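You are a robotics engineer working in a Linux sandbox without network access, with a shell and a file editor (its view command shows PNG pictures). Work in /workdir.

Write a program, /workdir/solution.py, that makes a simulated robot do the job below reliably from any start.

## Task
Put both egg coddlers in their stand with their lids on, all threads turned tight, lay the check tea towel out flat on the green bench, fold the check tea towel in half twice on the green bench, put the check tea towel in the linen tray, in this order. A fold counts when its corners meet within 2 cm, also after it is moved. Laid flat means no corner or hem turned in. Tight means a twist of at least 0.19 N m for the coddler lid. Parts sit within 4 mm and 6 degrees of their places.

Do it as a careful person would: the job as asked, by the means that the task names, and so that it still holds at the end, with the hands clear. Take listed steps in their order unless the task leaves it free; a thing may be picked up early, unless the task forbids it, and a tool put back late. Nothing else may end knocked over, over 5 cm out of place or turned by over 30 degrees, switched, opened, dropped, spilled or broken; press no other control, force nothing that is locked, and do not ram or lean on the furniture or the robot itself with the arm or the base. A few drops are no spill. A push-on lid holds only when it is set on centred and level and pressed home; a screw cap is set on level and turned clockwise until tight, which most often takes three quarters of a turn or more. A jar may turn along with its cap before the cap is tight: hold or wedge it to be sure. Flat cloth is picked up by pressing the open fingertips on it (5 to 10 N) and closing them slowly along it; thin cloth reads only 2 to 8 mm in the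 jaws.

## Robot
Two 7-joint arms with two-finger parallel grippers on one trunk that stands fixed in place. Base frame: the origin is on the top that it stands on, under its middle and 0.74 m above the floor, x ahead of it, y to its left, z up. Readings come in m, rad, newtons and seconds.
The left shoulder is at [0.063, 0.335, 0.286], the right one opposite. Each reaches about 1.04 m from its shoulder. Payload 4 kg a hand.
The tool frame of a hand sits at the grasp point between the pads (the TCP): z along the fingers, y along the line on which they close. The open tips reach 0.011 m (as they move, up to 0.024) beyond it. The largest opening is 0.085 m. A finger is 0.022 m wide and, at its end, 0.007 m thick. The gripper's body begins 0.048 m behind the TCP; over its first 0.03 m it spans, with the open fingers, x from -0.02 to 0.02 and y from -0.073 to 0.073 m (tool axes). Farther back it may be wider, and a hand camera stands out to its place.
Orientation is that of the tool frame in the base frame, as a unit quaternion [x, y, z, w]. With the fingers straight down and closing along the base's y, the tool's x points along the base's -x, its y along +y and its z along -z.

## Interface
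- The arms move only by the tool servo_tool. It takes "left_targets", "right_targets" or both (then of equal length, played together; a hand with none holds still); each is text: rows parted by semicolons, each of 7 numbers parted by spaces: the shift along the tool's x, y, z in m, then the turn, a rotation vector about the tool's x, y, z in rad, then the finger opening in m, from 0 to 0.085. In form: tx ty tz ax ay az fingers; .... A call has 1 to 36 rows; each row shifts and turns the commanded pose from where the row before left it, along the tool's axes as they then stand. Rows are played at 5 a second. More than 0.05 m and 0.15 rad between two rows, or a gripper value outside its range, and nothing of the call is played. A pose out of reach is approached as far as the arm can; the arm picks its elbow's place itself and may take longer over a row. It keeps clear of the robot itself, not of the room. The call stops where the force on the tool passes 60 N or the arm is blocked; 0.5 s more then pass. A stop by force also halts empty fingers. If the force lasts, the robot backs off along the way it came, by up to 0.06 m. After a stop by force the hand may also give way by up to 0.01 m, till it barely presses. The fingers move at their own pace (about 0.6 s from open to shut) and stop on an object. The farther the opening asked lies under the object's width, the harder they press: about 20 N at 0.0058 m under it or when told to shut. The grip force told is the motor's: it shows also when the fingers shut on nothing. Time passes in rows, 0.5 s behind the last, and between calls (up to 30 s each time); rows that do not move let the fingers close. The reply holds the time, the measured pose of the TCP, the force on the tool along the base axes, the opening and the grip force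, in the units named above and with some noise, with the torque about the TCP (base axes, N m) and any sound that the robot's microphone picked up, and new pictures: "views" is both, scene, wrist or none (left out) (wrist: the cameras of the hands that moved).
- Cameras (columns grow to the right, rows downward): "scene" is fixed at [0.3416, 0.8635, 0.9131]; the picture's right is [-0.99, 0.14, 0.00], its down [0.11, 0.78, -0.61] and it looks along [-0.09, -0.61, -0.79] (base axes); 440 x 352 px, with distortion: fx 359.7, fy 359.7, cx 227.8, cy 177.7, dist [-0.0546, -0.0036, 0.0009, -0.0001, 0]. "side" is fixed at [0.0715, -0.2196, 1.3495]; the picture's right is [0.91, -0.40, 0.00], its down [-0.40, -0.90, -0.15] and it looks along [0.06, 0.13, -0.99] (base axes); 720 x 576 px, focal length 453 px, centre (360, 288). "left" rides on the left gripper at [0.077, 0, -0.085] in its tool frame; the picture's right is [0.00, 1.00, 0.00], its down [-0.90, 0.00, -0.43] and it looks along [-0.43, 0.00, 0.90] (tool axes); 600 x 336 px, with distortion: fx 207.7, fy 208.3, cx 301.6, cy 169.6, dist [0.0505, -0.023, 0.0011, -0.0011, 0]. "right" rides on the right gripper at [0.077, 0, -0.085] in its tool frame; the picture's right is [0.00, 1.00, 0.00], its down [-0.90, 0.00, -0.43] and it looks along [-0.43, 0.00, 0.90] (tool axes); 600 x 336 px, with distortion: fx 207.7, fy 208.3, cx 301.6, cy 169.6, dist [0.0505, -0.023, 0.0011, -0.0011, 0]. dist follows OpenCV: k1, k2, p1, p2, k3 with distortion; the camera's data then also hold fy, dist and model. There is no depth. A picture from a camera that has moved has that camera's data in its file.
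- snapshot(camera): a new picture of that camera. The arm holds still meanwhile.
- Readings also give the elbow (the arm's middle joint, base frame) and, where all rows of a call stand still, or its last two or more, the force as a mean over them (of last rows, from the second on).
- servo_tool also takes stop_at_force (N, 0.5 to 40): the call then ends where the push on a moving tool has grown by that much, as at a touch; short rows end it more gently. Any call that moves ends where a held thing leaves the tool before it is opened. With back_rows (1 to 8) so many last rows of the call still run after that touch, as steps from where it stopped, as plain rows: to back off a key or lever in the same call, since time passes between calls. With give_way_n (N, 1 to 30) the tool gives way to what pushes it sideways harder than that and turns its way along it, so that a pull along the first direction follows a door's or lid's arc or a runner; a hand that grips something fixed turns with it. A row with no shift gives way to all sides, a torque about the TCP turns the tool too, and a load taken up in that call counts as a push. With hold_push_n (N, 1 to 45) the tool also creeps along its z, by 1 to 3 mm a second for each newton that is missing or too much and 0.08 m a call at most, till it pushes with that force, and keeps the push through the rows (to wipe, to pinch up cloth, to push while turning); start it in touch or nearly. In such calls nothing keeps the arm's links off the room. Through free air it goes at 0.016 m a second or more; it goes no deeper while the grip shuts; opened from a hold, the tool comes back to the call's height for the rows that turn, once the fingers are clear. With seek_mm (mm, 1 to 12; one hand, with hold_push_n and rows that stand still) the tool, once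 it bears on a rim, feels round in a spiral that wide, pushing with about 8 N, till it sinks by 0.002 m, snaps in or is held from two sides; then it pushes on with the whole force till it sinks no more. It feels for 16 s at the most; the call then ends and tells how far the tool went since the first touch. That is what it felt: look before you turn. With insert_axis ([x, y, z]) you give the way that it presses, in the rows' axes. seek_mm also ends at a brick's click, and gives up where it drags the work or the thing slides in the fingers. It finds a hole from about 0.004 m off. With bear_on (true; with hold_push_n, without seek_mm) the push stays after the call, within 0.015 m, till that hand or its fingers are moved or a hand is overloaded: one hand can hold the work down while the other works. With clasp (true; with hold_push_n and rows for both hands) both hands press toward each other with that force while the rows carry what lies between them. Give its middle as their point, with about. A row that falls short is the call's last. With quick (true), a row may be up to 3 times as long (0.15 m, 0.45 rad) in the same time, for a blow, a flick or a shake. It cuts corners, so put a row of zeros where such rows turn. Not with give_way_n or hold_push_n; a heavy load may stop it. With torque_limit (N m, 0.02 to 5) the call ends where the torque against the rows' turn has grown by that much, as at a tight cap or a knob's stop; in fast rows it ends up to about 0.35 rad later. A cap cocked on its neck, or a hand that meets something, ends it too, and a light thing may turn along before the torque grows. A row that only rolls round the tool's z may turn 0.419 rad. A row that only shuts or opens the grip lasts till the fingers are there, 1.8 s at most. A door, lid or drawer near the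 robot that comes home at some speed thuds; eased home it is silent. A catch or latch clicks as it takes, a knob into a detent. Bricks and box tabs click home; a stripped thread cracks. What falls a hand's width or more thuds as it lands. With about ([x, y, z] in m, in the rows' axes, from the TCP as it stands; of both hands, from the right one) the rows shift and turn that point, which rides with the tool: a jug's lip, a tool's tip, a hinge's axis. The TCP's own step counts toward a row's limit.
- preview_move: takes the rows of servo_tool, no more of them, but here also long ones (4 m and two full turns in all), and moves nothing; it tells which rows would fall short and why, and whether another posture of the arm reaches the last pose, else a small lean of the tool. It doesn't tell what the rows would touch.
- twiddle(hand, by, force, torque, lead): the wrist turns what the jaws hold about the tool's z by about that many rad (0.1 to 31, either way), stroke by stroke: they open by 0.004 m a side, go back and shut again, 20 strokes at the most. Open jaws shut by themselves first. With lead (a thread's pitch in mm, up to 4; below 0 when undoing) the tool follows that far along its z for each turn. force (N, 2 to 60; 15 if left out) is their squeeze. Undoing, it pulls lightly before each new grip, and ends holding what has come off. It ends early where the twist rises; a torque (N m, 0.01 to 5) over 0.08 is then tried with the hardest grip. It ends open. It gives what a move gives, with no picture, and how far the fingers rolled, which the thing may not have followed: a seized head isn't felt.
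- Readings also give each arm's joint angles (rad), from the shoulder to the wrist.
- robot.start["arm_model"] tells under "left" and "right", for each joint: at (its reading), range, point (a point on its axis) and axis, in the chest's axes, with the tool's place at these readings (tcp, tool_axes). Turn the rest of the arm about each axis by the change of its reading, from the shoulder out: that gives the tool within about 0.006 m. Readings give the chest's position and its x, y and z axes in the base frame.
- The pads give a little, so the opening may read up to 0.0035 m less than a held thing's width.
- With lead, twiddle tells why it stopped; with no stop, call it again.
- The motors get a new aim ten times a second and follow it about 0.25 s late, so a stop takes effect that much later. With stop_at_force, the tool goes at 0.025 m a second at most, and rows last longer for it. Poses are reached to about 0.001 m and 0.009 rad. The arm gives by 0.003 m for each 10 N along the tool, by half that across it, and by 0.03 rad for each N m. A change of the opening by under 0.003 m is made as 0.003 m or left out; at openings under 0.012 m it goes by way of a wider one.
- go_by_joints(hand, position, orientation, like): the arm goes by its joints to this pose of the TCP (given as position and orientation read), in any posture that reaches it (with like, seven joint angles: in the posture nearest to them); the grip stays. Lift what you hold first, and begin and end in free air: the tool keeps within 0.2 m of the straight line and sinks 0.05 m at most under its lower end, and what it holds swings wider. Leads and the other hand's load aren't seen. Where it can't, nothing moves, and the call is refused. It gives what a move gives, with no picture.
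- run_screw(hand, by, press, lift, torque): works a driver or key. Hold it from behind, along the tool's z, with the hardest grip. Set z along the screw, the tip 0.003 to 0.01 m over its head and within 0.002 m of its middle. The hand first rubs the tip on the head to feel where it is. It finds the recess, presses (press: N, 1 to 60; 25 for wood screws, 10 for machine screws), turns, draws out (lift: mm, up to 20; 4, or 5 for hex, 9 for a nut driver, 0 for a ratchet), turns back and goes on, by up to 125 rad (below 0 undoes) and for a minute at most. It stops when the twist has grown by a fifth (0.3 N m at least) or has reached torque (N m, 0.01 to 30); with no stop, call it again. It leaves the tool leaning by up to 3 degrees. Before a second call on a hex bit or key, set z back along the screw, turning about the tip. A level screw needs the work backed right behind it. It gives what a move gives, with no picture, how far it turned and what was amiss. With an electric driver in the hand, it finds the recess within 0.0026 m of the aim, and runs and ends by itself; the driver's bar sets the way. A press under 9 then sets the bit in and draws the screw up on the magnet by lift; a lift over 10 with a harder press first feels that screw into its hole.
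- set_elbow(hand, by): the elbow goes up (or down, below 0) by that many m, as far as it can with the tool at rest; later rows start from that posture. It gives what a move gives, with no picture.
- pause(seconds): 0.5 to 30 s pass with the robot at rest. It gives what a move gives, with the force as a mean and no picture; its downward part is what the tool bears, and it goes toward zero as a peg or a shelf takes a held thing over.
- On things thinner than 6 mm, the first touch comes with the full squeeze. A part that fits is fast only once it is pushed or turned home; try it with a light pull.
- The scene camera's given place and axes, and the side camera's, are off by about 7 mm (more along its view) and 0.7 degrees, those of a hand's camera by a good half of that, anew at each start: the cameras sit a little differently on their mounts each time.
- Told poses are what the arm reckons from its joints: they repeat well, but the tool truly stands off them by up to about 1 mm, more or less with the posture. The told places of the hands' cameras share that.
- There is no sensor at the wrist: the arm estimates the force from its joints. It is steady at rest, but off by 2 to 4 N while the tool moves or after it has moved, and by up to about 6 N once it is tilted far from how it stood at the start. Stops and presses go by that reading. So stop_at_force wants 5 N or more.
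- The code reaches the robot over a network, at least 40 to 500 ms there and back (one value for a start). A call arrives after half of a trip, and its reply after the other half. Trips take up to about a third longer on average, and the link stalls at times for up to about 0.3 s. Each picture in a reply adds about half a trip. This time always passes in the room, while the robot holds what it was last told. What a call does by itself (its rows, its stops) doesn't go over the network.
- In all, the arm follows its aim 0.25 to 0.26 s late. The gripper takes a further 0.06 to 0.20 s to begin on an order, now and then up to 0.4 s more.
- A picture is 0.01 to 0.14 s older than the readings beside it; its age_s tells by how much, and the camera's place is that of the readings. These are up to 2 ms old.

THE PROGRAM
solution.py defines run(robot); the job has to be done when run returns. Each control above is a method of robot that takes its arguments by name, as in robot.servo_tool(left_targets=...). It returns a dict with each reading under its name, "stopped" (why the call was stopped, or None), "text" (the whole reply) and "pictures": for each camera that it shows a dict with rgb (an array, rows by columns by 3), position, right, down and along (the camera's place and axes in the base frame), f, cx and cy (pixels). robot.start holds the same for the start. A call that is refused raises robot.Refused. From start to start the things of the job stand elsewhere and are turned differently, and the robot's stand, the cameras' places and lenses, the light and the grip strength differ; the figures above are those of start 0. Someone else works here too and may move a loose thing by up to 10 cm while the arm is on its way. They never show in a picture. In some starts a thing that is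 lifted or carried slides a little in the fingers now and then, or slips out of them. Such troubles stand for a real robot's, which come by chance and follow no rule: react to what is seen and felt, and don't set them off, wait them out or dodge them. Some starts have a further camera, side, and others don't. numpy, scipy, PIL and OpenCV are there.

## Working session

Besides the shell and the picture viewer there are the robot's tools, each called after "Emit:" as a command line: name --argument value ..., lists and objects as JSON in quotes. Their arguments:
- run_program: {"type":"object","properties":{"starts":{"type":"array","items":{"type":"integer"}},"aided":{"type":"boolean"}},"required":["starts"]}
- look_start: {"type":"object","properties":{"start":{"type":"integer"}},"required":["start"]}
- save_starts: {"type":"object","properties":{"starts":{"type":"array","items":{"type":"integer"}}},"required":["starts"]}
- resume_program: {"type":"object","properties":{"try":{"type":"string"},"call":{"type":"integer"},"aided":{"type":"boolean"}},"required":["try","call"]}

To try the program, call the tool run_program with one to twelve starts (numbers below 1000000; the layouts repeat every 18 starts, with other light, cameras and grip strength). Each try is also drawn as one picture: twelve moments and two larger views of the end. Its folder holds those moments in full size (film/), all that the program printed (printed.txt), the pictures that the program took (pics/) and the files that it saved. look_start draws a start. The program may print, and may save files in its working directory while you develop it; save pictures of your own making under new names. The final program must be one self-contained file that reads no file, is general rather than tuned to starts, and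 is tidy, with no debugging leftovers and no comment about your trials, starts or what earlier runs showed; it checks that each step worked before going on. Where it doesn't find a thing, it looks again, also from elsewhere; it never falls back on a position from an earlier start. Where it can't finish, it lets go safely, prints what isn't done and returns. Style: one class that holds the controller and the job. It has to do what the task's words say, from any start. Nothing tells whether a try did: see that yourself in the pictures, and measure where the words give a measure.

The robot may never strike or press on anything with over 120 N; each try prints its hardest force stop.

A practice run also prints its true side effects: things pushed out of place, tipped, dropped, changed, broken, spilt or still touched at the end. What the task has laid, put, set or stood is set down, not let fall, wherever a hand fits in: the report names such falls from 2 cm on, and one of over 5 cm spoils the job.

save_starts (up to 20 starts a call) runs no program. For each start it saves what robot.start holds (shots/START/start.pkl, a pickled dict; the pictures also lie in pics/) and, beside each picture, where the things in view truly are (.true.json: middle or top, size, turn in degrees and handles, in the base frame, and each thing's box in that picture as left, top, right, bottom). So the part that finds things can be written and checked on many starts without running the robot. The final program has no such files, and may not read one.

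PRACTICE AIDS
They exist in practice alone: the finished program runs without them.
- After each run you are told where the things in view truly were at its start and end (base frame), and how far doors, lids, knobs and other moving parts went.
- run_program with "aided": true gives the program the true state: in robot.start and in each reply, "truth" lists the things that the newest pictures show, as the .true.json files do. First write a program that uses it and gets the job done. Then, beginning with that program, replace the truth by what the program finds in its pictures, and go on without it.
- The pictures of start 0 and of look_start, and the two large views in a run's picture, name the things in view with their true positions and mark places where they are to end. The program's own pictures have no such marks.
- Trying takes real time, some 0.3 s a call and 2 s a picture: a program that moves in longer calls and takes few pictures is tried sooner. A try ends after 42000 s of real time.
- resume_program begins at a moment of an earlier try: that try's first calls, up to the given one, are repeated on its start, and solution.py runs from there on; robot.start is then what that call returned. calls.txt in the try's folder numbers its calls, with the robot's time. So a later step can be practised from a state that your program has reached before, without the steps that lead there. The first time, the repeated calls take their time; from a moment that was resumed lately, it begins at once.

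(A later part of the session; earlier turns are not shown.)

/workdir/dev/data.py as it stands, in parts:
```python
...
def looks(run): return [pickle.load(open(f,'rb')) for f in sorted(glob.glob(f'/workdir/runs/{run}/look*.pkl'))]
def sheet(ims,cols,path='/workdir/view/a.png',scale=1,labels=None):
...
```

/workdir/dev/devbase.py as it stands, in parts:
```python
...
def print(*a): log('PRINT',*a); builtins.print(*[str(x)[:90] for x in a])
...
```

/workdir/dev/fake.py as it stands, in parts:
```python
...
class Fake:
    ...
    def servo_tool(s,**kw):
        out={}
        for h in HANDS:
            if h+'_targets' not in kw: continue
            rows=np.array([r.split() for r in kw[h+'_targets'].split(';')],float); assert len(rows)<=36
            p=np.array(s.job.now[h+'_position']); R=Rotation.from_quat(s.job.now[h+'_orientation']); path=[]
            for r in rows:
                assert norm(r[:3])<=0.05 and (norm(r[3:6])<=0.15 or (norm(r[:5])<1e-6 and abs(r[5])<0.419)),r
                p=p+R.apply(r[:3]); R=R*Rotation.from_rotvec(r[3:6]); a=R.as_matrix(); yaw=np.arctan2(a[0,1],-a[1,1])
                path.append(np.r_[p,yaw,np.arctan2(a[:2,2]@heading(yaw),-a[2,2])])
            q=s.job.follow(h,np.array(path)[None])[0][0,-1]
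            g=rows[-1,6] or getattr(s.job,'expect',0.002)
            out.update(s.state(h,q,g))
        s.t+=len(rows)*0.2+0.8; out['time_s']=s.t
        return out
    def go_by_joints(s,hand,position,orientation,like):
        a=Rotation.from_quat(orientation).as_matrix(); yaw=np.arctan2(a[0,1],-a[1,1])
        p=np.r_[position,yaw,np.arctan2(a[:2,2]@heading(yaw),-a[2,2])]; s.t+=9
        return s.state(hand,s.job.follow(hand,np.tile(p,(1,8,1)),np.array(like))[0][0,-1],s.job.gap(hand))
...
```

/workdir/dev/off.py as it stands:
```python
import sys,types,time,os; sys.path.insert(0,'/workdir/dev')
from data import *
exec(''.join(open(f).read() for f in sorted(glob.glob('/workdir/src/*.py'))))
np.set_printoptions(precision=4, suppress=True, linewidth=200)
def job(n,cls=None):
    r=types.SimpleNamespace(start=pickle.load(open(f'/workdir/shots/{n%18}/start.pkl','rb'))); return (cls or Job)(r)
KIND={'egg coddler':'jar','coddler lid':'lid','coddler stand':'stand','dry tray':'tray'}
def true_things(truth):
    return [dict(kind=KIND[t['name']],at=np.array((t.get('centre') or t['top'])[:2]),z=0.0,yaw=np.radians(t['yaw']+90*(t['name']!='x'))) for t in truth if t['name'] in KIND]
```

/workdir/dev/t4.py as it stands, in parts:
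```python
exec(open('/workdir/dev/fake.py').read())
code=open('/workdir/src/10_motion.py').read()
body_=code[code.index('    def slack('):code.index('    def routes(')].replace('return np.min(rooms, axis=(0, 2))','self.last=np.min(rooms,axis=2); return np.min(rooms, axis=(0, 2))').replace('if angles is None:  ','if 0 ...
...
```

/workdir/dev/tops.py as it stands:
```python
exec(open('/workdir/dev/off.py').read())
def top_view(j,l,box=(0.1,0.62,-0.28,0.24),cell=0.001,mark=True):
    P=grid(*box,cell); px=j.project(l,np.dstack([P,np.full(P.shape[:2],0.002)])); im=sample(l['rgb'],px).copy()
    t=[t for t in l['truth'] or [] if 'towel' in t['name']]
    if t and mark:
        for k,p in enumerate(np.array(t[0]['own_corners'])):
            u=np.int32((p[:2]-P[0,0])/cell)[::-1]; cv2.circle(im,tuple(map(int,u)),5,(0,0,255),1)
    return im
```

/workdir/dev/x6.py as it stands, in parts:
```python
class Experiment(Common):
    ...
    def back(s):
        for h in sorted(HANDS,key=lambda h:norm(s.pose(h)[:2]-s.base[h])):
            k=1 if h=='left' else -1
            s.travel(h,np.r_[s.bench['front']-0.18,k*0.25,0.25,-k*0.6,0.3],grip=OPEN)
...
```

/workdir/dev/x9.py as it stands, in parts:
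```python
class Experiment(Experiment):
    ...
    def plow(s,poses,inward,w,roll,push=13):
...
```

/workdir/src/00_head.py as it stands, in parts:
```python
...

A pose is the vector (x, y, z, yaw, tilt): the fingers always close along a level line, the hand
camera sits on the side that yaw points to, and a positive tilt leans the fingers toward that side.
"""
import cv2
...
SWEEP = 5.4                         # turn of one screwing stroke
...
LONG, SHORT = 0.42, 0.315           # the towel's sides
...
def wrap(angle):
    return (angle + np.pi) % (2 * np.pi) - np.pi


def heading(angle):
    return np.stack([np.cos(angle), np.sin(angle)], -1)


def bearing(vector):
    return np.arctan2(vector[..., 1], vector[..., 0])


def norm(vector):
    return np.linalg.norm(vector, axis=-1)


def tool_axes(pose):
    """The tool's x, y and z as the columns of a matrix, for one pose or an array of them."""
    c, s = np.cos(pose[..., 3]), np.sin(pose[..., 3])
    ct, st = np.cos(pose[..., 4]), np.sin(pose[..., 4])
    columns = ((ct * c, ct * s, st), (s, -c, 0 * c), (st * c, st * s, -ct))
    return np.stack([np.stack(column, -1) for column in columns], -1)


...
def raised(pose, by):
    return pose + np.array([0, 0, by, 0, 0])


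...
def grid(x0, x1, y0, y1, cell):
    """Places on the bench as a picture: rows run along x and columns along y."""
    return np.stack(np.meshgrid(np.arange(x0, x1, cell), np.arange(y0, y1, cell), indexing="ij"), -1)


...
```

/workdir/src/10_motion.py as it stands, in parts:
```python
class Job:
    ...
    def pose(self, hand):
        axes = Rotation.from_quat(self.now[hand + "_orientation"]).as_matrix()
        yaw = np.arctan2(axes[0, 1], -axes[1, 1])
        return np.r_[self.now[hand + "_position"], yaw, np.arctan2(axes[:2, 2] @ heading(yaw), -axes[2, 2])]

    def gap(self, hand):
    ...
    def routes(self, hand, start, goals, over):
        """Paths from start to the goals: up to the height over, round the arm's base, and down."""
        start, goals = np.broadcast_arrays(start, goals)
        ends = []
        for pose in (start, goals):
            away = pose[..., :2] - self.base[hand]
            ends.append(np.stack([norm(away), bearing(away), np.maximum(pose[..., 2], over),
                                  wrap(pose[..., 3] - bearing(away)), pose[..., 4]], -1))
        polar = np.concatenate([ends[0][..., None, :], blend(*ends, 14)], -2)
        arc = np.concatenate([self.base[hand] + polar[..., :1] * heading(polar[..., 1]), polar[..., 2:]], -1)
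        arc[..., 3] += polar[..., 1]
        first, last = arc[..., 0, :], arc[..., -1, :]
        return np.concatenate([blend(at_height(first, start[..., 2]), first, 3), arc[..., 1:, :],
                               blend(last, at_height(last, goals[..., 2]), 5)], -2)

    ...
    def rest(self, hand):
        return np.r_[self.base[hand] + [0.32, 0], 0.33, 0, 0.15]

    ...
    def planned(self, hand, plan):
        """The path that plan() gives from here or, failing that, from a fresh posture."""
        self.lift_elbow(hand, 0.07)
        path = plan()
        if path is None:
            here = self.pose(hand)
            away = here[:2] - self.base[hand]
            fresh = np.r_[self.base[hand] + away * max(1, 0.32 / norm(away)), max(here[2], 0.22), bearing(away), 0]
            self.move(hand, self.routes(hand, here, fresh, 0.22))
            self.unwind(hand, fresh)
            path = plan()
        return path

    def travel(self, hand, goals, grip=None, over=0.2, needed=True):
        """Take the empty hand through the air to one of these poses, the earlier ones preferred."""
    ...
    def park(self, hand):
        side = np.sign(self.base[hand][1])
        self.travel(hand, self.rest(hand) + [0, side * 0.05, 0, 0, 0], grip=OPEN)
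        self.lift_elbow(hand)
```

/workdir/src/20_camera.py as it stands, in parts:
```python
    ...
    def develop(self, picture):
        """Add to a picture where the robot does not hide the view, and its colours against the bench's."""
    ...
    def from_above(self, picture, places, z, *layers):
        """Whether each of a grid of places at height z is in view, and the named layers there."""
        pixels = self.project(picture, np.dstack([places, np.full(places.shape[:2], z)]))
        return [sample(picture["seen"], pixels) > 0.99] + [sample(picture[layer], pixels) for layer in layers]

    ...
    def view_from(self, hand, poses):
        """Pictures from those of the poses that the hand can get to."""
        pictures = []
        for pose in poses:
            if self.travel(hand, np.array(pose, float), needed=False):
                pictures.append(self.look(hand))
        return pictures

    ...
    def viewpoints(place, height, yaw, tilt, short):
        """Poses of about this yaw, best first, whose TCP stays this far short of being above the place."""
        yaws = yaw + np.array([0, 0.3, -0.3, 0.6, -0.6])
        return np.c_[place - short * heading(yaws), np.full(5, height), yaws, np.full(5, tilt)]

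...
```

View /workdir/view/a.png

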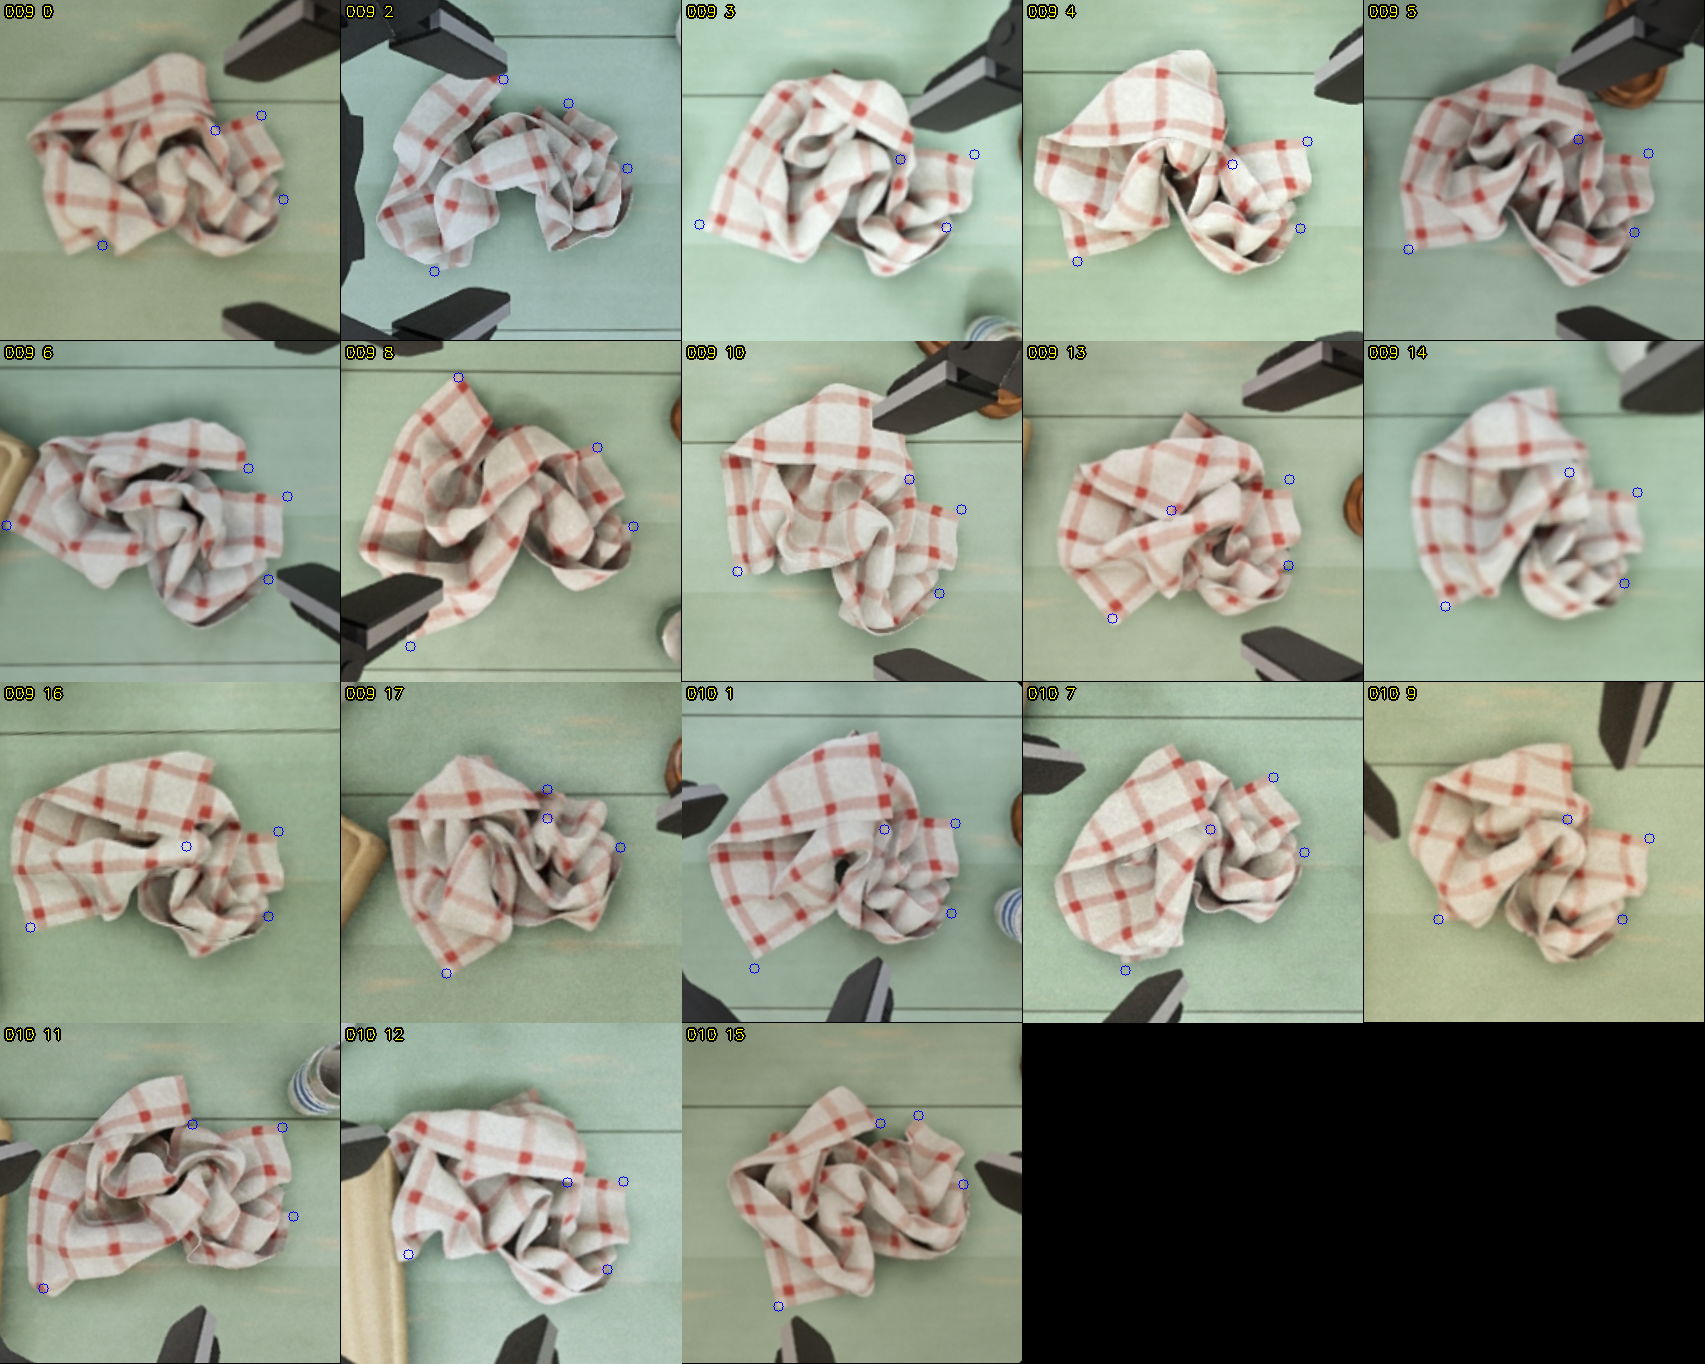

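```bash
cd /workdir && python3 - <<'E'
exec(open('/workdir/dev/tops.py').read())
import os
ims=[];lab=[]
for d in sorted(os.listdir('/workdir/runs')):
    if d[:3] not in('012','013','014','015'): continue
    n=int(d.split('start')[1]); L=looks(d); j=job(n)
    print(d,[(i,l['tag'],l['hand'][0]) for i,l in enumerate(L) if l['tag']])
    last={}
    for i,l in enumerate(L):
        if l['tag']: last[(l['tag'],l['call']//4)]=i
    for i in list(last.values())[-3:]:
        l=L[i]; t=[t for t in l['truth'] if 'towel' in t['name']][0]['centre']
        ims.append(top_view(j,l,(0.06,0.62,t[1]-.28,t[1]+.28),0.002)); lab.append(d[:3]+' %d %d %s'%(n,i,l['tag']))
sheet(ims,6,labels=lab)
E
```

```text
012_start72 [(0, 'heap', 'l'), (1, 'heap', 'r'), (2, 'kite', 'r'), (3, 'kite', 'r'), (4, 'kite', 'r'), (5, 'diag_laid', 'r'), (6, 'laid_away', 'l'), (7, 'flat', 'l')]
012_start73 [(0, 'heap', 'l'), (1, 'heap', 'r'), (2, 'kite', 'r'), (3, 'diag_laid', 'r'), (4, 'laid_away', 'l')]
012_start76 [(0, 'heap', 'l'), (1, 'heap', 'r'), (2, 'kite', 'r'), (3, 'diag_laid', 'r'), (4, 'laid_away', 'l')]
012_start80 [(0, 'heap', 'l'), (1, 'heap', 'r'), (2, 'kite', 'l'), (3, 'diag_laid', 'l'), (4, 'laid_away', 'r')]
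012_start81 [(0, 'heap', 'l'), (1, 'heap', 'r'), (2, 'kite', 'r'), (3, 'diag_laid', 'r')]
012_start82 [(0, 'heap', 'l'), (1, 'heap', 'r'), (2, 'kite', 'r'), (3, 'diag_laid', 'r')]
012_start87 [(0, 'heap', 'l'), (1, 'heap', 'r'), (2, 'kite', 'r'), (3, 'diag_laid', 'r'), (4, 'laid_away', 'l'), (5, 'flat', 'l'), (6, 'fold1', 'l'), (7, 'fold2', 'r'), (8, 'tray', 'r')]
012_start90 [(0, 'heap', 'l'), (1, 'heap', 'r'), (2, 'kite', 'r'), (3, 'kite', 'r'), (4, 'diag_laid', 'r'), (5, 'laid_away', 'l')]
013_start87 [(0, 'first_laid', 'l'), (1, 'first_laid', 'r'), (2, 'missed', 'l'), (3, 'missed', 'r'), (4, 'missed', 'l'), (5, 'missed', 'r')]
014_start87 [(0, 'side', 'l'), (1, 'side', 'r')]
015_start87 [(0, 'side', 'l'), (1, 'side', 'r'), (2, 'flat', 'l'), (3, 'flat', 'r'), (4, 'fold1', 'l'), (5, 'fold1', 'r')]
```

View /workdir/view/a.png

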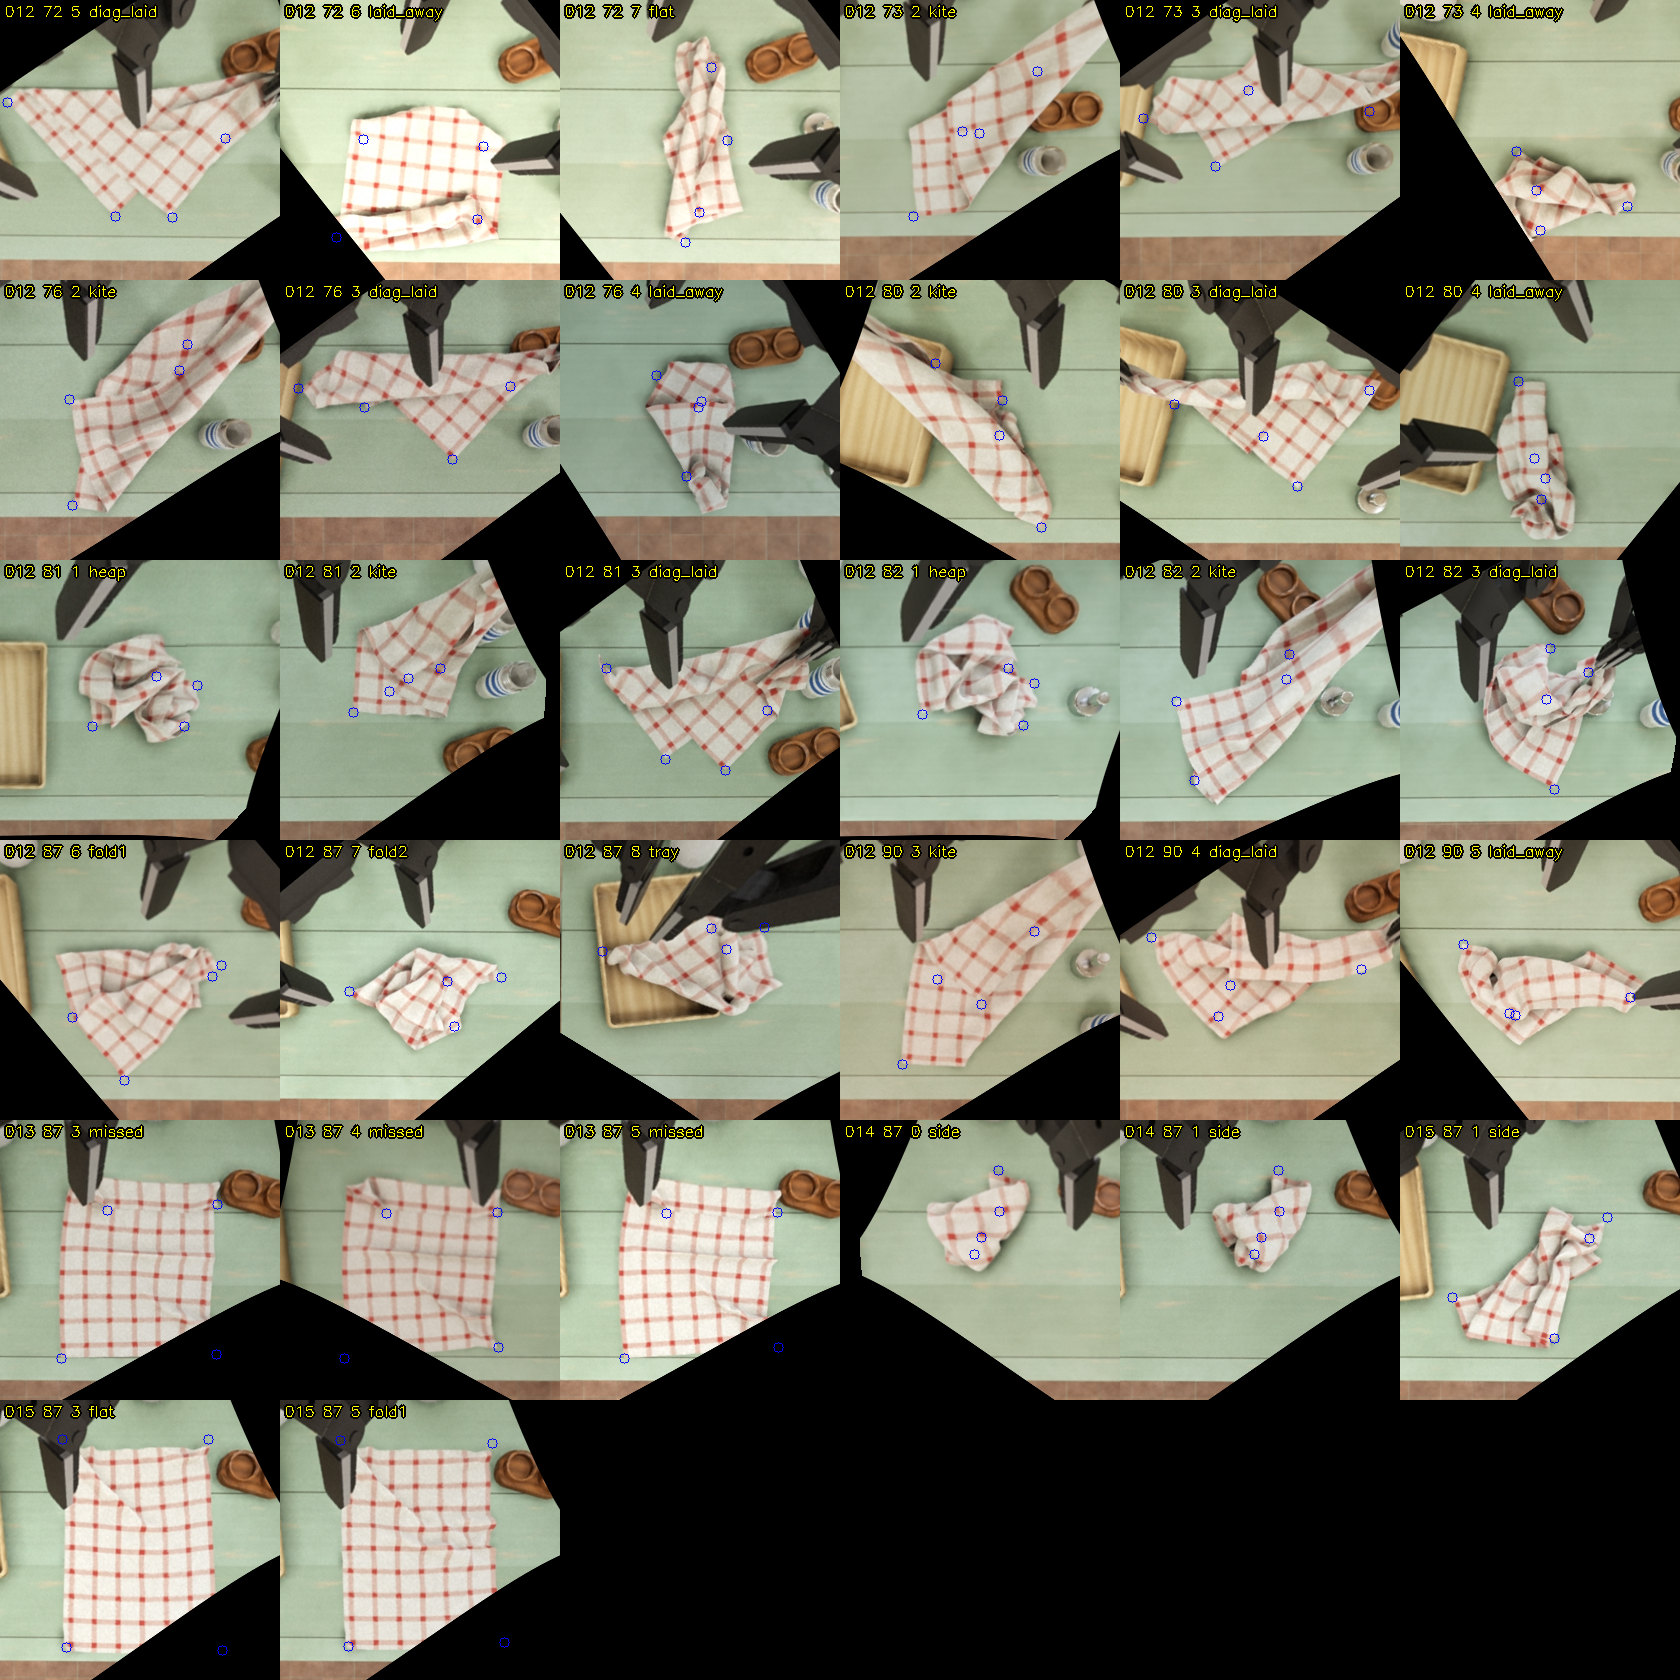

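```bash
cd /workdir
cat src/30_coddlers.py; cat dev/x3.py; cat dev/t1.py
```

```text
    # ------------------------------------------------------------------ the coddlers

    @staticmethod
    def cylinders(thing):
        """Upright cylinders that cover a thing."""
        at, kind = thing["at"], thing["kind"]
        if kind == "stand":
            return [(*(at + side * WELL * heading(thing["yaw"])), 0.038, 0.02) for side in (-1, 0, 1)]
        if kind == "tray":
            along, across = heading(thing["yaw"]), heading(thing["yaw"] + np.pi / 2)
            return [(*(at + a * along + b * across), 0.05, 0.03)
                    for a in np.linspace(-0.095, 0.095, 5) for b in np.linspace(-0.065, 0.065, 4)]
        z = thing["z"]
        return [(*at, radius, z + top) for radius, top in BULK[kind]]

    @staticmethod
    def grips(kind, at, z, tilt):
        """Poses all round in which the pads meet a jar's belly or a lid's knob."""
        yaw = np.linspace(-np.pi, np.pi, 24, endpoint=False)
        width, tips = GRIPS[kind]
        pad = tip_reach(width) - 0.009
        height = z + tips + 0.009 * np.cos(tilt) + 0.011 * abs(np.sin(tilt))
        poses = np.c_[np.tile([*at, height], (len(yaw), 1)), yaw, np.full(len(yaw), tilt)]
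        poses[:, :3] -= pad * tool_axes(poses)[..., 2]
        return poses

    def plan_carry(self, thing, to, z, onto=()):
        """The route to a grip on a thing that also lets the hand set it down at to, on height z."""
        kind, skip = thing["kind"], (thing, *onto)
        for tilt in (0, -0.3, 0.35, -0.45, 0.5, -0.6, 0.65, 0.8):
            takes, puts = self.grips(kind, thing["at"], thing["z"], tilt), self.grips(kind, to, z, tilt)
            there = self.routes("left", self.pose("left"), takes, 0.17)
            room = self.slack("left", there, GRIPS[kind][0] + 0.028, (thing,))
            room -= 0.002 * abs(there[:, -1, 3] - there[:, 0, 3]) * (room > 0.02)
            for best in np.argsort(-room)[:4]:
                if room[best] > 0.004:
                    angles = self.follow("left", there[best:best + 1])[0][0, -1]
                    onward = self.routes("left", there[best, -1], puts, 0.17)
                    if self.slack("left", onward, GRIPS[kind][0] + 0.012, skip, angles).max() > 0.004:
                        return there[best]
        return None

    def take(self, thing, plan, centred=False):
        """Grip a thing after a look at it from close above. plan() gives the route to the grip."""
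        width = GRIPS[thing["kind"]][0]
        path, expected = self.planned("left", plan), thing["at"]
        if path is None:
            raise RuntimeError(f"no grip on the {thing['kind']} is in reach")
        grip = path[-1].copy()
        self.go("left", np.vstack([path[:-5], raised(grip, 0.07)]), grip=OPEN)
        self.locate(dict(thing) if centred else thing, self.look("left"))
        grip[:2] += thing["at"] - expected
        self.go("left", raised(grip, 0.035), grip=width + 0.026)
        if self.move("left", grip, step=0.015, stop_at_force=14):
            raise RuntimeError(f"the hand met something beside the {thing['kind']}")
        self.shut_on(thing)
        self.taken = thing, grip

    def holds(self, thing):
        return abs(self.gap("left") - GRIPS[thing["kind"]][0]) < 0.004

    def shut_on(self, thing):
        for _ in range(3):
            self.fingers("left", 0)
            if self.holds(thing):
                return
            self.note("gap off")
        raise RuntimeError(f"the grip on the {thing['kind']} failed")

    def bear(self, way, **options):
        """Move with a thing in the hand, which has to stay there."""
        stopped = self.move("left", way, **options)
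        if not self.holds(self.taken[0]):
            raise RuntimeError(f"the {self.taken[0]['kind']} slipped out of the fingers")
        return stopped

    def low_route(self, puts, onto, short, extra):
        """A path to one of these poses on which the held thing keeps just clear of what is under it."""
        thing, here = self.taken[0], self.pose("left")
        stops = puts - short * np.c_[heading(puts[:, 3]), np.zeros((len(puts), 3))]
        arcs = self.routes("left", here, stops, 0)[:, 2:-5]
        bulge = np.sin(np.linspace(0, np.pi, arcs.shape[1]))[:, None] * (arcs[..., :2] - self.base["left"])
        arcs = np.vstack([arcs + size * np.pad(bulge, ((0, 0), (0, 0), (0, 3))) for size in (0, -0.2, 0.2, 0.4)])
        ends = np.tile(puts, (4, 1))
        ends[:, 3] = arcs[:, -1, 3]
        paths = np.concatenate([arcs, blend(arcs[:, -1], ends, 3)], 1)
        ground = np.array([c for one in self.things if one is not thing for c in self.cylinders(one)]
                          + [(*place, 0.01, 0.06) for place in self.cloth[::5]])
        middles = paths[..., :2] + 0.017 * tool_axes(paths)[..., :2, 2]
        under = np.where(norm(middles[..., None, :] - ground[:, :2]) < ground[:, 2] + 0.04, ground[:, 3] + 0.013, 0.008)
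        ramps = norm(middles[:, None] - middles[:, :, None])
        foot = (under.max(-1)[:, None] - np.maximum(ramps - 0.015, 0)).max(-1) + extra
        paths[..., 2] = foot + self.grips(thing["kind"], (0, 0), 0, here[4])[0, 2]
        paths = np.concatenate([paths, blend(paths[:, -1], ends, 3)], 1)
        room = self.slack("left", paths, GRIPS[thing["kind"]][0] + 0.014, (thing, onto))
        room = np.minimum(room, self.inside_bench(paths).min(1))
        effort = foot.mean(1) + 0.002 * abs(paths[:, -1, 3] - paths[:, 0, 3])
        best = np.argmax(np.where(room > 0, np.minimum(room, 0.02) - effort, -1))
        return paths[best] if room[best] > 0 else None

    def carry(self, place, z, onto=None):
        """Bring the held thing above place(), on top of onto. Returns the pose that sets it down."""
        thing, expected = self.taken[0], place()
        puts = self.grips(thing["kind"], expected, z, self.pose("left")[4])
        options = ((short, extra) for extra in (0, 0.03, 0.07) for short in ((0.06, 0) if onto else (0,)))
        path = next((path for path in (self.low_route(puts, onto, *option) for option in options)
                     if path is not None), None)
        if path is None:
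            raise RuntimeError(f"there is no way to carry the {thing['kind']}")
        self.bear(path[:-6], step=0.02)
        shift = np.zeros(5)
        if onto:
            here = self.pose("left")
            level = self.grips(thing["kind"], (0, 0), 0, here[4])[0, 2]
            self.locate(onto, self.look("left"), dict(thing, at=here[:2], z=here[2] - level))
            shift[:2] = place() - expected
        self.bear(path[-6:-3] + shift, step=0.02)
        return path[-1] + shift

    def set_down(self, pose):
        """Lower the held thing till it stands at this pose. Where it meets a rim, feel round for the way in."""
        along, across = heading(pose[3]), heading(pose[3] + np.pi / 2)
        for ahead, aside in FEEL:
            there = pose + np.r_[ahead * along + aside * across, 0, 0, 0]
            self.bear([at_height(self.pose("left"), pose[2] + 0.018), raised(there, 0.018)], step=0.02)
            self.bear(raised(there, -0.012), step=0.004, stop_at_force=6)
            if self.pose("left")[2] - pose[2] > 0.003:
                self.note("rim %.4f" % (self.pose("left")[2] - pose[2]))
                self.roll("left", [0] * 5, 0, hold_push_n=9)
            high = self.pose("left")[2] - pose[2]
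            self.note("set down %.4f" % high)
            if high < -0.009:
                break
            if high < 0.003:
                return
        raise RuntimeError(f"the {self.taken[0]['kind']} does not go into its place")

    def let_go(self):
        self.fingers("left", min(self.gap("left") + 0.014, OPEN))
        self.taken = None
        self.move("left", raised(self.pose("left"), 0.06))

    def screwing_room(self, thing, at):
        """Room for the upright hand to turn either way on a coddler at this place."""
        middle = self.grips("coddler", at, 0, 0)[0]
        middle[3] = bearing(at - self.base["left"])
        sweeps = blend(middle, middle + np.outer((1, -1), (0, 0, 0, SWEEP / 2, 0)), 12)
        return self.slack("left", sweeps, 0.05, (thing,), self.elbow_up("left", middle)).min()

    def work_place(self, jar):
        """Where a lid can be screwed on this jar: where it stands, or else the nearest free place."""
        places = np.vstack([jar["at"], grid(0.0, 0.6, -0.1, 0.8, 0.02).reshape(-1, 2)])
        others = np.array([c for thing in self.things if thing is not jar for c in self.cylinders(thing)])
        free = np.min([(norm(places[:, None] - others[:, :2]) - others[:, 2]).min(1), self.inside_bench(places),
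                       norm(places[:, None] - self.cloth).min(1), norm(places - self.base["left"]) - 0.23], axis=0)
        free[0] += 0.03
        fit = (free > 0.07) & (norm(places - self.base["left"]) < 0.55)
        for place in sorted(places[fit], key=lambda place: norm(place - jar["at"]))[:20]:
            if self.screwing_room(jar, place) > 0.005:
                return place
        raise RuntimeError("there is no free place to screw a lid on")

    def make_room_to_screw(self, jar):
        place = self.work_place(jar)
        if norm(place - jar["at"]) > 0:
            self.take(jar, lambda: self.plan_carry(jar, place, 0))
            self.set_down(self.carry(lambda: place, 0))
            jar.update(at=place, z=0.0)
            self.let_go()

    def put_lid_on(self, jar, lid):
        """Set a lid on the jar's collar. The two count as one coddler from then on."""
        self.take(lid, lambda: self.plan_carry(lid, jar["at"], LID_RESTS, (jar,)))
        self.set_down(self.carry(lambda: jar["at"], LID_RESTS, jar))
        self.things = [thing for thing in self.things if thing is not lid]
        jar["kind"] = "coddler"
        self.let_go()

    def regrip(self, coddler, turns):
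        """Let go of the knob and grip it again after each of these turns. Crossed grips centre it."""
        grip = self.grips("coddler", self.pose("left")[:2], 0.004, 0)[0]
        for turn in turns:
            grip[3] = self.pose("left")[3]
            self.fingers("left", 0.05)
            self.move("left", grip)
            steps = int(abs(turn) / 0.38) + 1
            self.roll("left", [-turn / steps] * steps, 0.05)
            self.shut_on(coddler)
        coddler["at"] = self.pose("left")[:2]

    def screw_stroke(self, sweep, push):
        """Turn the lid under a push that keeps the jar from turning. Returns the hand's last height."""
        self.roll("left", [0] * 5, 0, hold_push_n=push)
        stopped = self.roll("left", [0.3] * round(sweep / 0.3), 0, hold_push_n=push)
        self.note("turned")
        height = self.pose("left")[2]
        self.roll("left", [0] * 4, 0, hold_push_n=4)
        return np.nan if stopped else height

    def screw_lid(self, coddler):
        """Turn the lid till it is down on its seat and a further stroke takes it no deeper."""
        def plan():
            pose = self.grips("coddler", coddler["at"], 0.006, 0)[0]
            pose[3] = outward + SWEEP / 2 - np.pi / 2
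            return self.pick_route("left", pose[None], 0.16, 0.05, (coddler,))

        outward = bearing(coddler["at"] - self.base["left"])
        self.take(coddler, plan, centred=True)
        self.taken = None
        self.regrip(coddler, [np.pi / 2])
        self.screw_stroke(SWEEP, 20)
        heights = [1.0]
        for sweep in [SWEEP] + [SWEEP / 2] * 6:
            back = sweep - SWEEP / 2 - wrap(self.pose("left")[3] - outward)
            self.regrip(coddler, [back - np.pi / 2, np.pi / 2])
            heights.append(self.screw_stroke(sweep, 43))
            if heights[-1] < SEATED and np.nanmin(heights[:-1]) - heights[-1] < 0.0004:
                self.regrip(coddler, [np.pi / 2, np.pi / 2])
                self.note("centred")
                self.let_go()
                return
        raise RuntimeError("a lid does not go tight")

    def put_in_stand(self, coddler):
        stand = self.find("stand")[0]
        free = [index for index, well in enumerate(self.wells())
                if all(norm(one["at"] - well) > 0.02 for one in self.find("coddler"))]
        index = min(free, key=lambda index: norm(self.wells()[index] - self.base["left"]))
        self.take(coddler, lambda: self.plan_carry(coddler, self.wells()[index], WELL_FLOOR), centred=True)
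        self.set_down(self.carry(lambda: self.wells()[index], WELL_FLOOR, stand))
        coddler.update(at=self.wells()[index], z=WELL_FLOOR)
        self.settled = [stand] + [one for one in self.find("coddler") if one["z"] > 0]
        self.let_go()

    def coddler_step(self):
        """Do the next thing that the coddlers need. Returns False if there is nothing left to do."""
        loose = [one for one in self.find("coddler") if one["z"] == 0]
        if loose:
            self.make_room_to_screw(loose[0])
            self.screw_lid(loose[0])
            self.put_in_stand(loose[0])
        elif self.find("jar"):
            jar = max(self.find("jar"), key=lambda thing: norm(thing["at"] - self.base["left"]))
            self.make_room_to_screw(jar)
            self.put_lid_on(jar, min(self.find("lid"), key=lambda thing: norm(thing["at"] - jar["at"])))
        else:
            return False
        return True

    def put_back(self):
        """After a mishap: set what is in the hand back where it came from, and get clear."""
        if self.taken and self.holds(self.taken[0]):
            here, grip = self.pose("left"), self.taken[1]
            if norm(here[:2] - grip[:2]) > 0.01:
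                path = self.low_route(grip[None], None, 0, 0)
                self.move("left", self.routes("left", here, grip, 0.2)[:-1] if path is None else path[:-1], step=0.02)
            self.move("left", raised(grip, -0.012), step=0.004, stop_at_force=6)
        self.taken = None
        self.fingers("left", min(self.gap("left") + 0.014, OPEN))
        here = self.pose("left")
        self.move("left", at_height(here, max(here[2], 0.17)))

    def do_coddlers(self):
        for _ in range(10):
            try:
                self.survey()
                while self.coddler_step():
                    pass
                return
            except RuntimeError as trouble:
                print(f"Trying again: {trouble}.")
                self.put_back()
        raise RuntimeError("the coddlers keep going wrong")

class Experiment(DevJob):
    def main(s):
        s.get_ready(); s.do_coddlers()
exec(open('/workdir/dev/fake.py').read())
sys.path.insert(0,'/workdir/dev')
KIND={'egg coddler':'jar','coddler lid':'lid','coddler stand':'stand','dry tray':'tray'}
class T(Experiment):
    def locate(s,thing,pic,*a):
        if not s.taken: s.expect=GRIPS[thing['kind']][0]; s.info.append('%s:%.2f'%(thing['kind'][0],s.pose('left')[4]))
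    def look(s,*a): s.nl=getattr(s,'nl',0)+1; return dict(seen=np.zeros((9,9),np.float32))
    def fit(s,*a): return 0
    def project(s,*a): return np.zeros((3,2),np.float32)
    def calibrate(s,p): s.info.append('cal%d'%len(p))
    def measure_bench(s,p):
        b=s.true('green bench')[0]['top']; s.bench=dict(back=b[0]-.34,front=b[0]+.34,right=b[1]-.59,left=b[1]+.59)
    def cloth_map(s,p,places): return norm(places-s.true('check tea towel')[0]['centre'][:2])<0.12
    def sort_out(s,p):
        s.info.append('sv%d'%len(p))
        if s.things: return
        places = grid(-0.3, 0.7, -0.8, 0.9, 0.008); s.cloth=places[s.cloth_map(0,places)]
        for t in s.truth:
            if t['name'] in KIND: s.things.append(dict(kind=KIND[t['name']],at=np.array((t.get('centre') or t['top'])[:2]),z=0.0,yaw=np.radians(t['yaw']+90)))
    def screw_stroke(s,*a): Job.screw_stroke(s,*a); return 0.088
    def set_down(s,p): s.move("left",p)
    def low_route(s,*a):
        r=Job.low_route(s,*a)
        if r is not None: s.info.append("[%.0f %d %.2f]"%(1000*a[2],1000*a[3],r[:,2].max()))
        return r
    def put_back(s): raise RuntimeError('fail')
    def unwind(s,h,p): s.info.append('U'); Job.unwind(s,h,p)
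    def lift_elbow(s,h,slump=0.01):
        if slump<0.01: s.info.append('F')
        Job.lift_elbow(s,h,slump)
for n in (map(int,sys.argv[1:]) if sys.argv[1:] else range(18)):
    r=Fake(n); j=r.job=T(r); j.info=[]; t0=time.time()
    try: j.main(); res='ok'
    except RuntimeError as e: res=str(e)
    builtins.print(n,res,'sim %.0f cpu %.0f'%(r.t,time.time()-t0),' '.join(j.info).replace(':0.00','').replace(':-0.00',''),flush=True)
```

```bash
cd /workdir && cp -r src /tmp/src_before6 && python3 - <<'E'
import re
def sub(f,a,b,n=1):
    s=open(f).read(); assert s.count(a)>=1,(f,a); open(f,'w').write(s.replace(a,b))
H='src/00_head.py';M='src/10_motion.py';C='src/20_camera.py';K='src/30_coddlers.py'
sub(H,'''A pose is the vector (x, y, z, yaw, tilt): the fingers always close along a level line, the hand
camera sits on the side that yaw points to, and a positive tilt leans the fingers toward that side.
''','''A pose is the vector (x, y, z, yaw, tilt, roll). The hand camera sits on the side that yaw points to;
a positive tilt swings the fingers from straight down toward that side, a positive roll to its left.
''')
sub(H,'''    columns = ((ct * c, ct * s, st), (s, -c, 0 * c), (st * c, st * s, -ct))
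    return np.stack([np.stack(column, -1) for column in columns], -1)
''','''    x, y, z = (np.stack(axis, -1) for axis in ((ct * c, ct * s, st), (s, -c, 0 * c), (st * c, st * s, -ct)))
    cr, sr = np.cos(pose[..., 5:]), np.sin(pose[..., 5:])
    return np.stack([x, cr * y + sr * z, cr * z - sr * y], -1)


def stance(place, z=0.0, yaw=0.0, tilt=0.0):
    """The pose, or the poses, at these places."""
    place = np.asarray(place, float)
    return np.stack(np.broadcast_arrays(place[..., 0], place[..., 1], z, yaw, tilt, 0), -1)
''')
sub(H,'pose + np.array([0, 0, by, 0, 0])','pose + stance((0, 0), by)')
sub(M,'''        yaw = np.arctan2(axes[0, 1], -axes[1, 1])
        return np.r_[self.now[hand + "_position"], yaw, np.arctan2(axes[:2, 2] @ heading(yaw), -axes[2, 2])]
''','''        return np.r_[self.now[hand + "_position"], bearing(axes[:, 0]), np.arcsin(axes[2, 0]),
                     np.arctan2(-axes[2, 1], -axes[2, 2])]
''')
sub(M,'wrap(pose[..., 3] - bearing(away)), pose[..., 4]], -1))','wrap(pose[..., 3] - bearing(away)), pose[..., 4], pose[..., 5]], -1))')
sub(M,'np.r_[self.base[hand] + [0.32, 0], 0.33, 0, 0.15]','stance(self.base[hand] + [0.32, 0], 0.33, 0, 0.15)')
sub(M,'np.r_[self.base[hand] + away * max(1, 0.32 / norm(away)), max(here[2], 0.22), bearing(away), 0]','stance(self.base[hand] + away * max(1, 0.32 / norm(away)), max(here[2], 0.22), bearing(away))')
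sub(M,'self.rest(hand) + [0, side * 0.05, 0, 0, 0]','self.rest(hand) + stance((0, side * 0.05))')
sub(C,'self.travel(hand, np.array(pose, float), needed=False)','self.travel(hand, np.r_[pose, 0], needed=False)')
sub(C,'np.c_[place - short * heading(yaws), np.full(5, height), yaws, np.full(5, tilt)]','stance(place - short * heading(yaws), height, yaws, tilt)')
sub(K,'np.c_[np.tile([*at, height], (len(yaw), 1)), yaw, np.full(len(yaw), tilt)]','stance(at, height, yaw, tilt)')
sub(K,'puts - short * np.c_[heading(puts[:, 3]), np.zeros((len(puts), 3))]','puts - stance(short * heading(puts[:, 3]))')
sub(K,'np.pad(bulge, ((0, 0), (0, 0), (0, 3)))','stance(bulge)')
sub(K,'shift = np.zeros(5)','shift = np.zeros(6)')
sub(K,'np.r_[ahead * along + aside * across, 0, 0, 0]','stance(ahead * along + aside * across)')
sub(K,'middle + np.outer((1, -1), (0, 0, 0, SWEEP / 2, 0))','middle + stance((0, 0), 0, (SWEEP / 2, -SWEEP / 2))')
F='dev/fake.py'
sub(F,'''a=R.as_matrix(); yaw=np.arctan2(a[0,1],-a[1,1])
                path.append(np.r_[p,yaw,np.arctan2(a[:2,2]@heading(yaw),-a[2,2])])''','''a=R.as_matrix()
                path.append(np.r_[p,bearing(a[:,0]),np.arcsin(a[2,0]),np.arctan2(-a[2,1],-a[2,2])])''')
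sub(F,'p=np.r_[position,yaw,np.arctan2(a[:2,2]@heading(yaw),-a[2,2])]','p=np.r_[position,bearing(a[:,0]),np.arcsin(a[2,0]),np.arctan2(-a[2,1],-a[2,2])]')
E
./build.sh dev/devbase.py dev/x3.py; (timeout 550 python3 dev/t1.py 0 3 5 10 14 16 17 > /tmp/t1.txt 2>&1 &) ; python3 - <<'E'
exec(open('/workdir/dev/tops.py').read())
p=np.array([0,0,0,0.7,0.3,0.2]); a=tool_axes(p); print(bearing(a[:,0]),np.arcsin(a[2,0]),np.arctan2(-a[2,1],-a[2,2]),np.linalg.det(a),tool_axes(np.array([0,0,0,0,0,0.2]))[:,2])
j=job(87); L=looks('015_start87')
ims=[top_view(j,l,(0.1,0.6,-0.22,0.18),0.0007) for l in L[2:4]]
l=j.develop(dict(L[2])); P=grid(0.1,0.6,-0.22,0.18,0.0007); seen,w,p=j.from_above(l,P,0.002,'warm','pale')
ims.append(np.uint8(np.clip(w*300,0,255)))
sheet(ims,3)
print(w[500,::6].round(2)); print(p[500,::6].round(2))
E
```

```text
0.7 0.3 0.2 1.0000000000000002 [ 0.      0.1987 -0.9801]
[ 0.    0.    0.    0.    0.    0.    0.    0.    0.    0.    0.    0.    0.    0.    0.    0.    0.    0.    0.    0.    0.    0.    0.    0.    0.    0.12  0.3   0.54  0.33  0.12  0.1   0.1   0.09
  0.09  0.09  0.09  0.09  0.19  0.33  0.22  0.08  0.07  0.06  0.06  0.06  0.06  0.06  0.08  0.21  0.26  0.15  0.06  0.05  0.05  0.06  0.07  0.06  0.05  0.05  0.09  0.24  0.35  0.2   0.08  0.07  0.08
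  0.09  0.09  0.09  0.09  0.1   0.23  0.56  0.46  0.18  0.13  0.13  0.13  0.12  0.13  0.12  0.13  0.34  0.66  0.36  0.04 -0.    0.    0.    0.    0.    0.    0.    0.   -0.    0.  ]
[ 0.    0.    0.    0.    0.    0.    0.    0.    0.    0.    0.    0.    0.    0.    0.    0.    0.    0.    0.    0.    0.    0.    0.    0.    0.    0.2   0.31  0.45  0.32  0.2   0.18  0.18  0.18
  0.18  0.19  0.18  0.18  0.23  0.32  0.26  0.17  0.17  0.17  0.17  0.18  0.17  0.17  0.17  0.24  0.28  0.22  0.17  0.16  0.17  0.17  0.17  0.17  0.17  0.17  0.18  0.28  0.33  0.24  0.18  0.18  0.18
  0.18  0.18  0.18  0.18  0.18  0.26  0.45  0.39  0.23  0.19  0.19  0.19  0.19  0.19  0.19  0.2   0.32  0.5   0.28  0.02 -0.   -0.    0.01  0.    0.01  0.01  0.   -0.   -0.    0.01]
```

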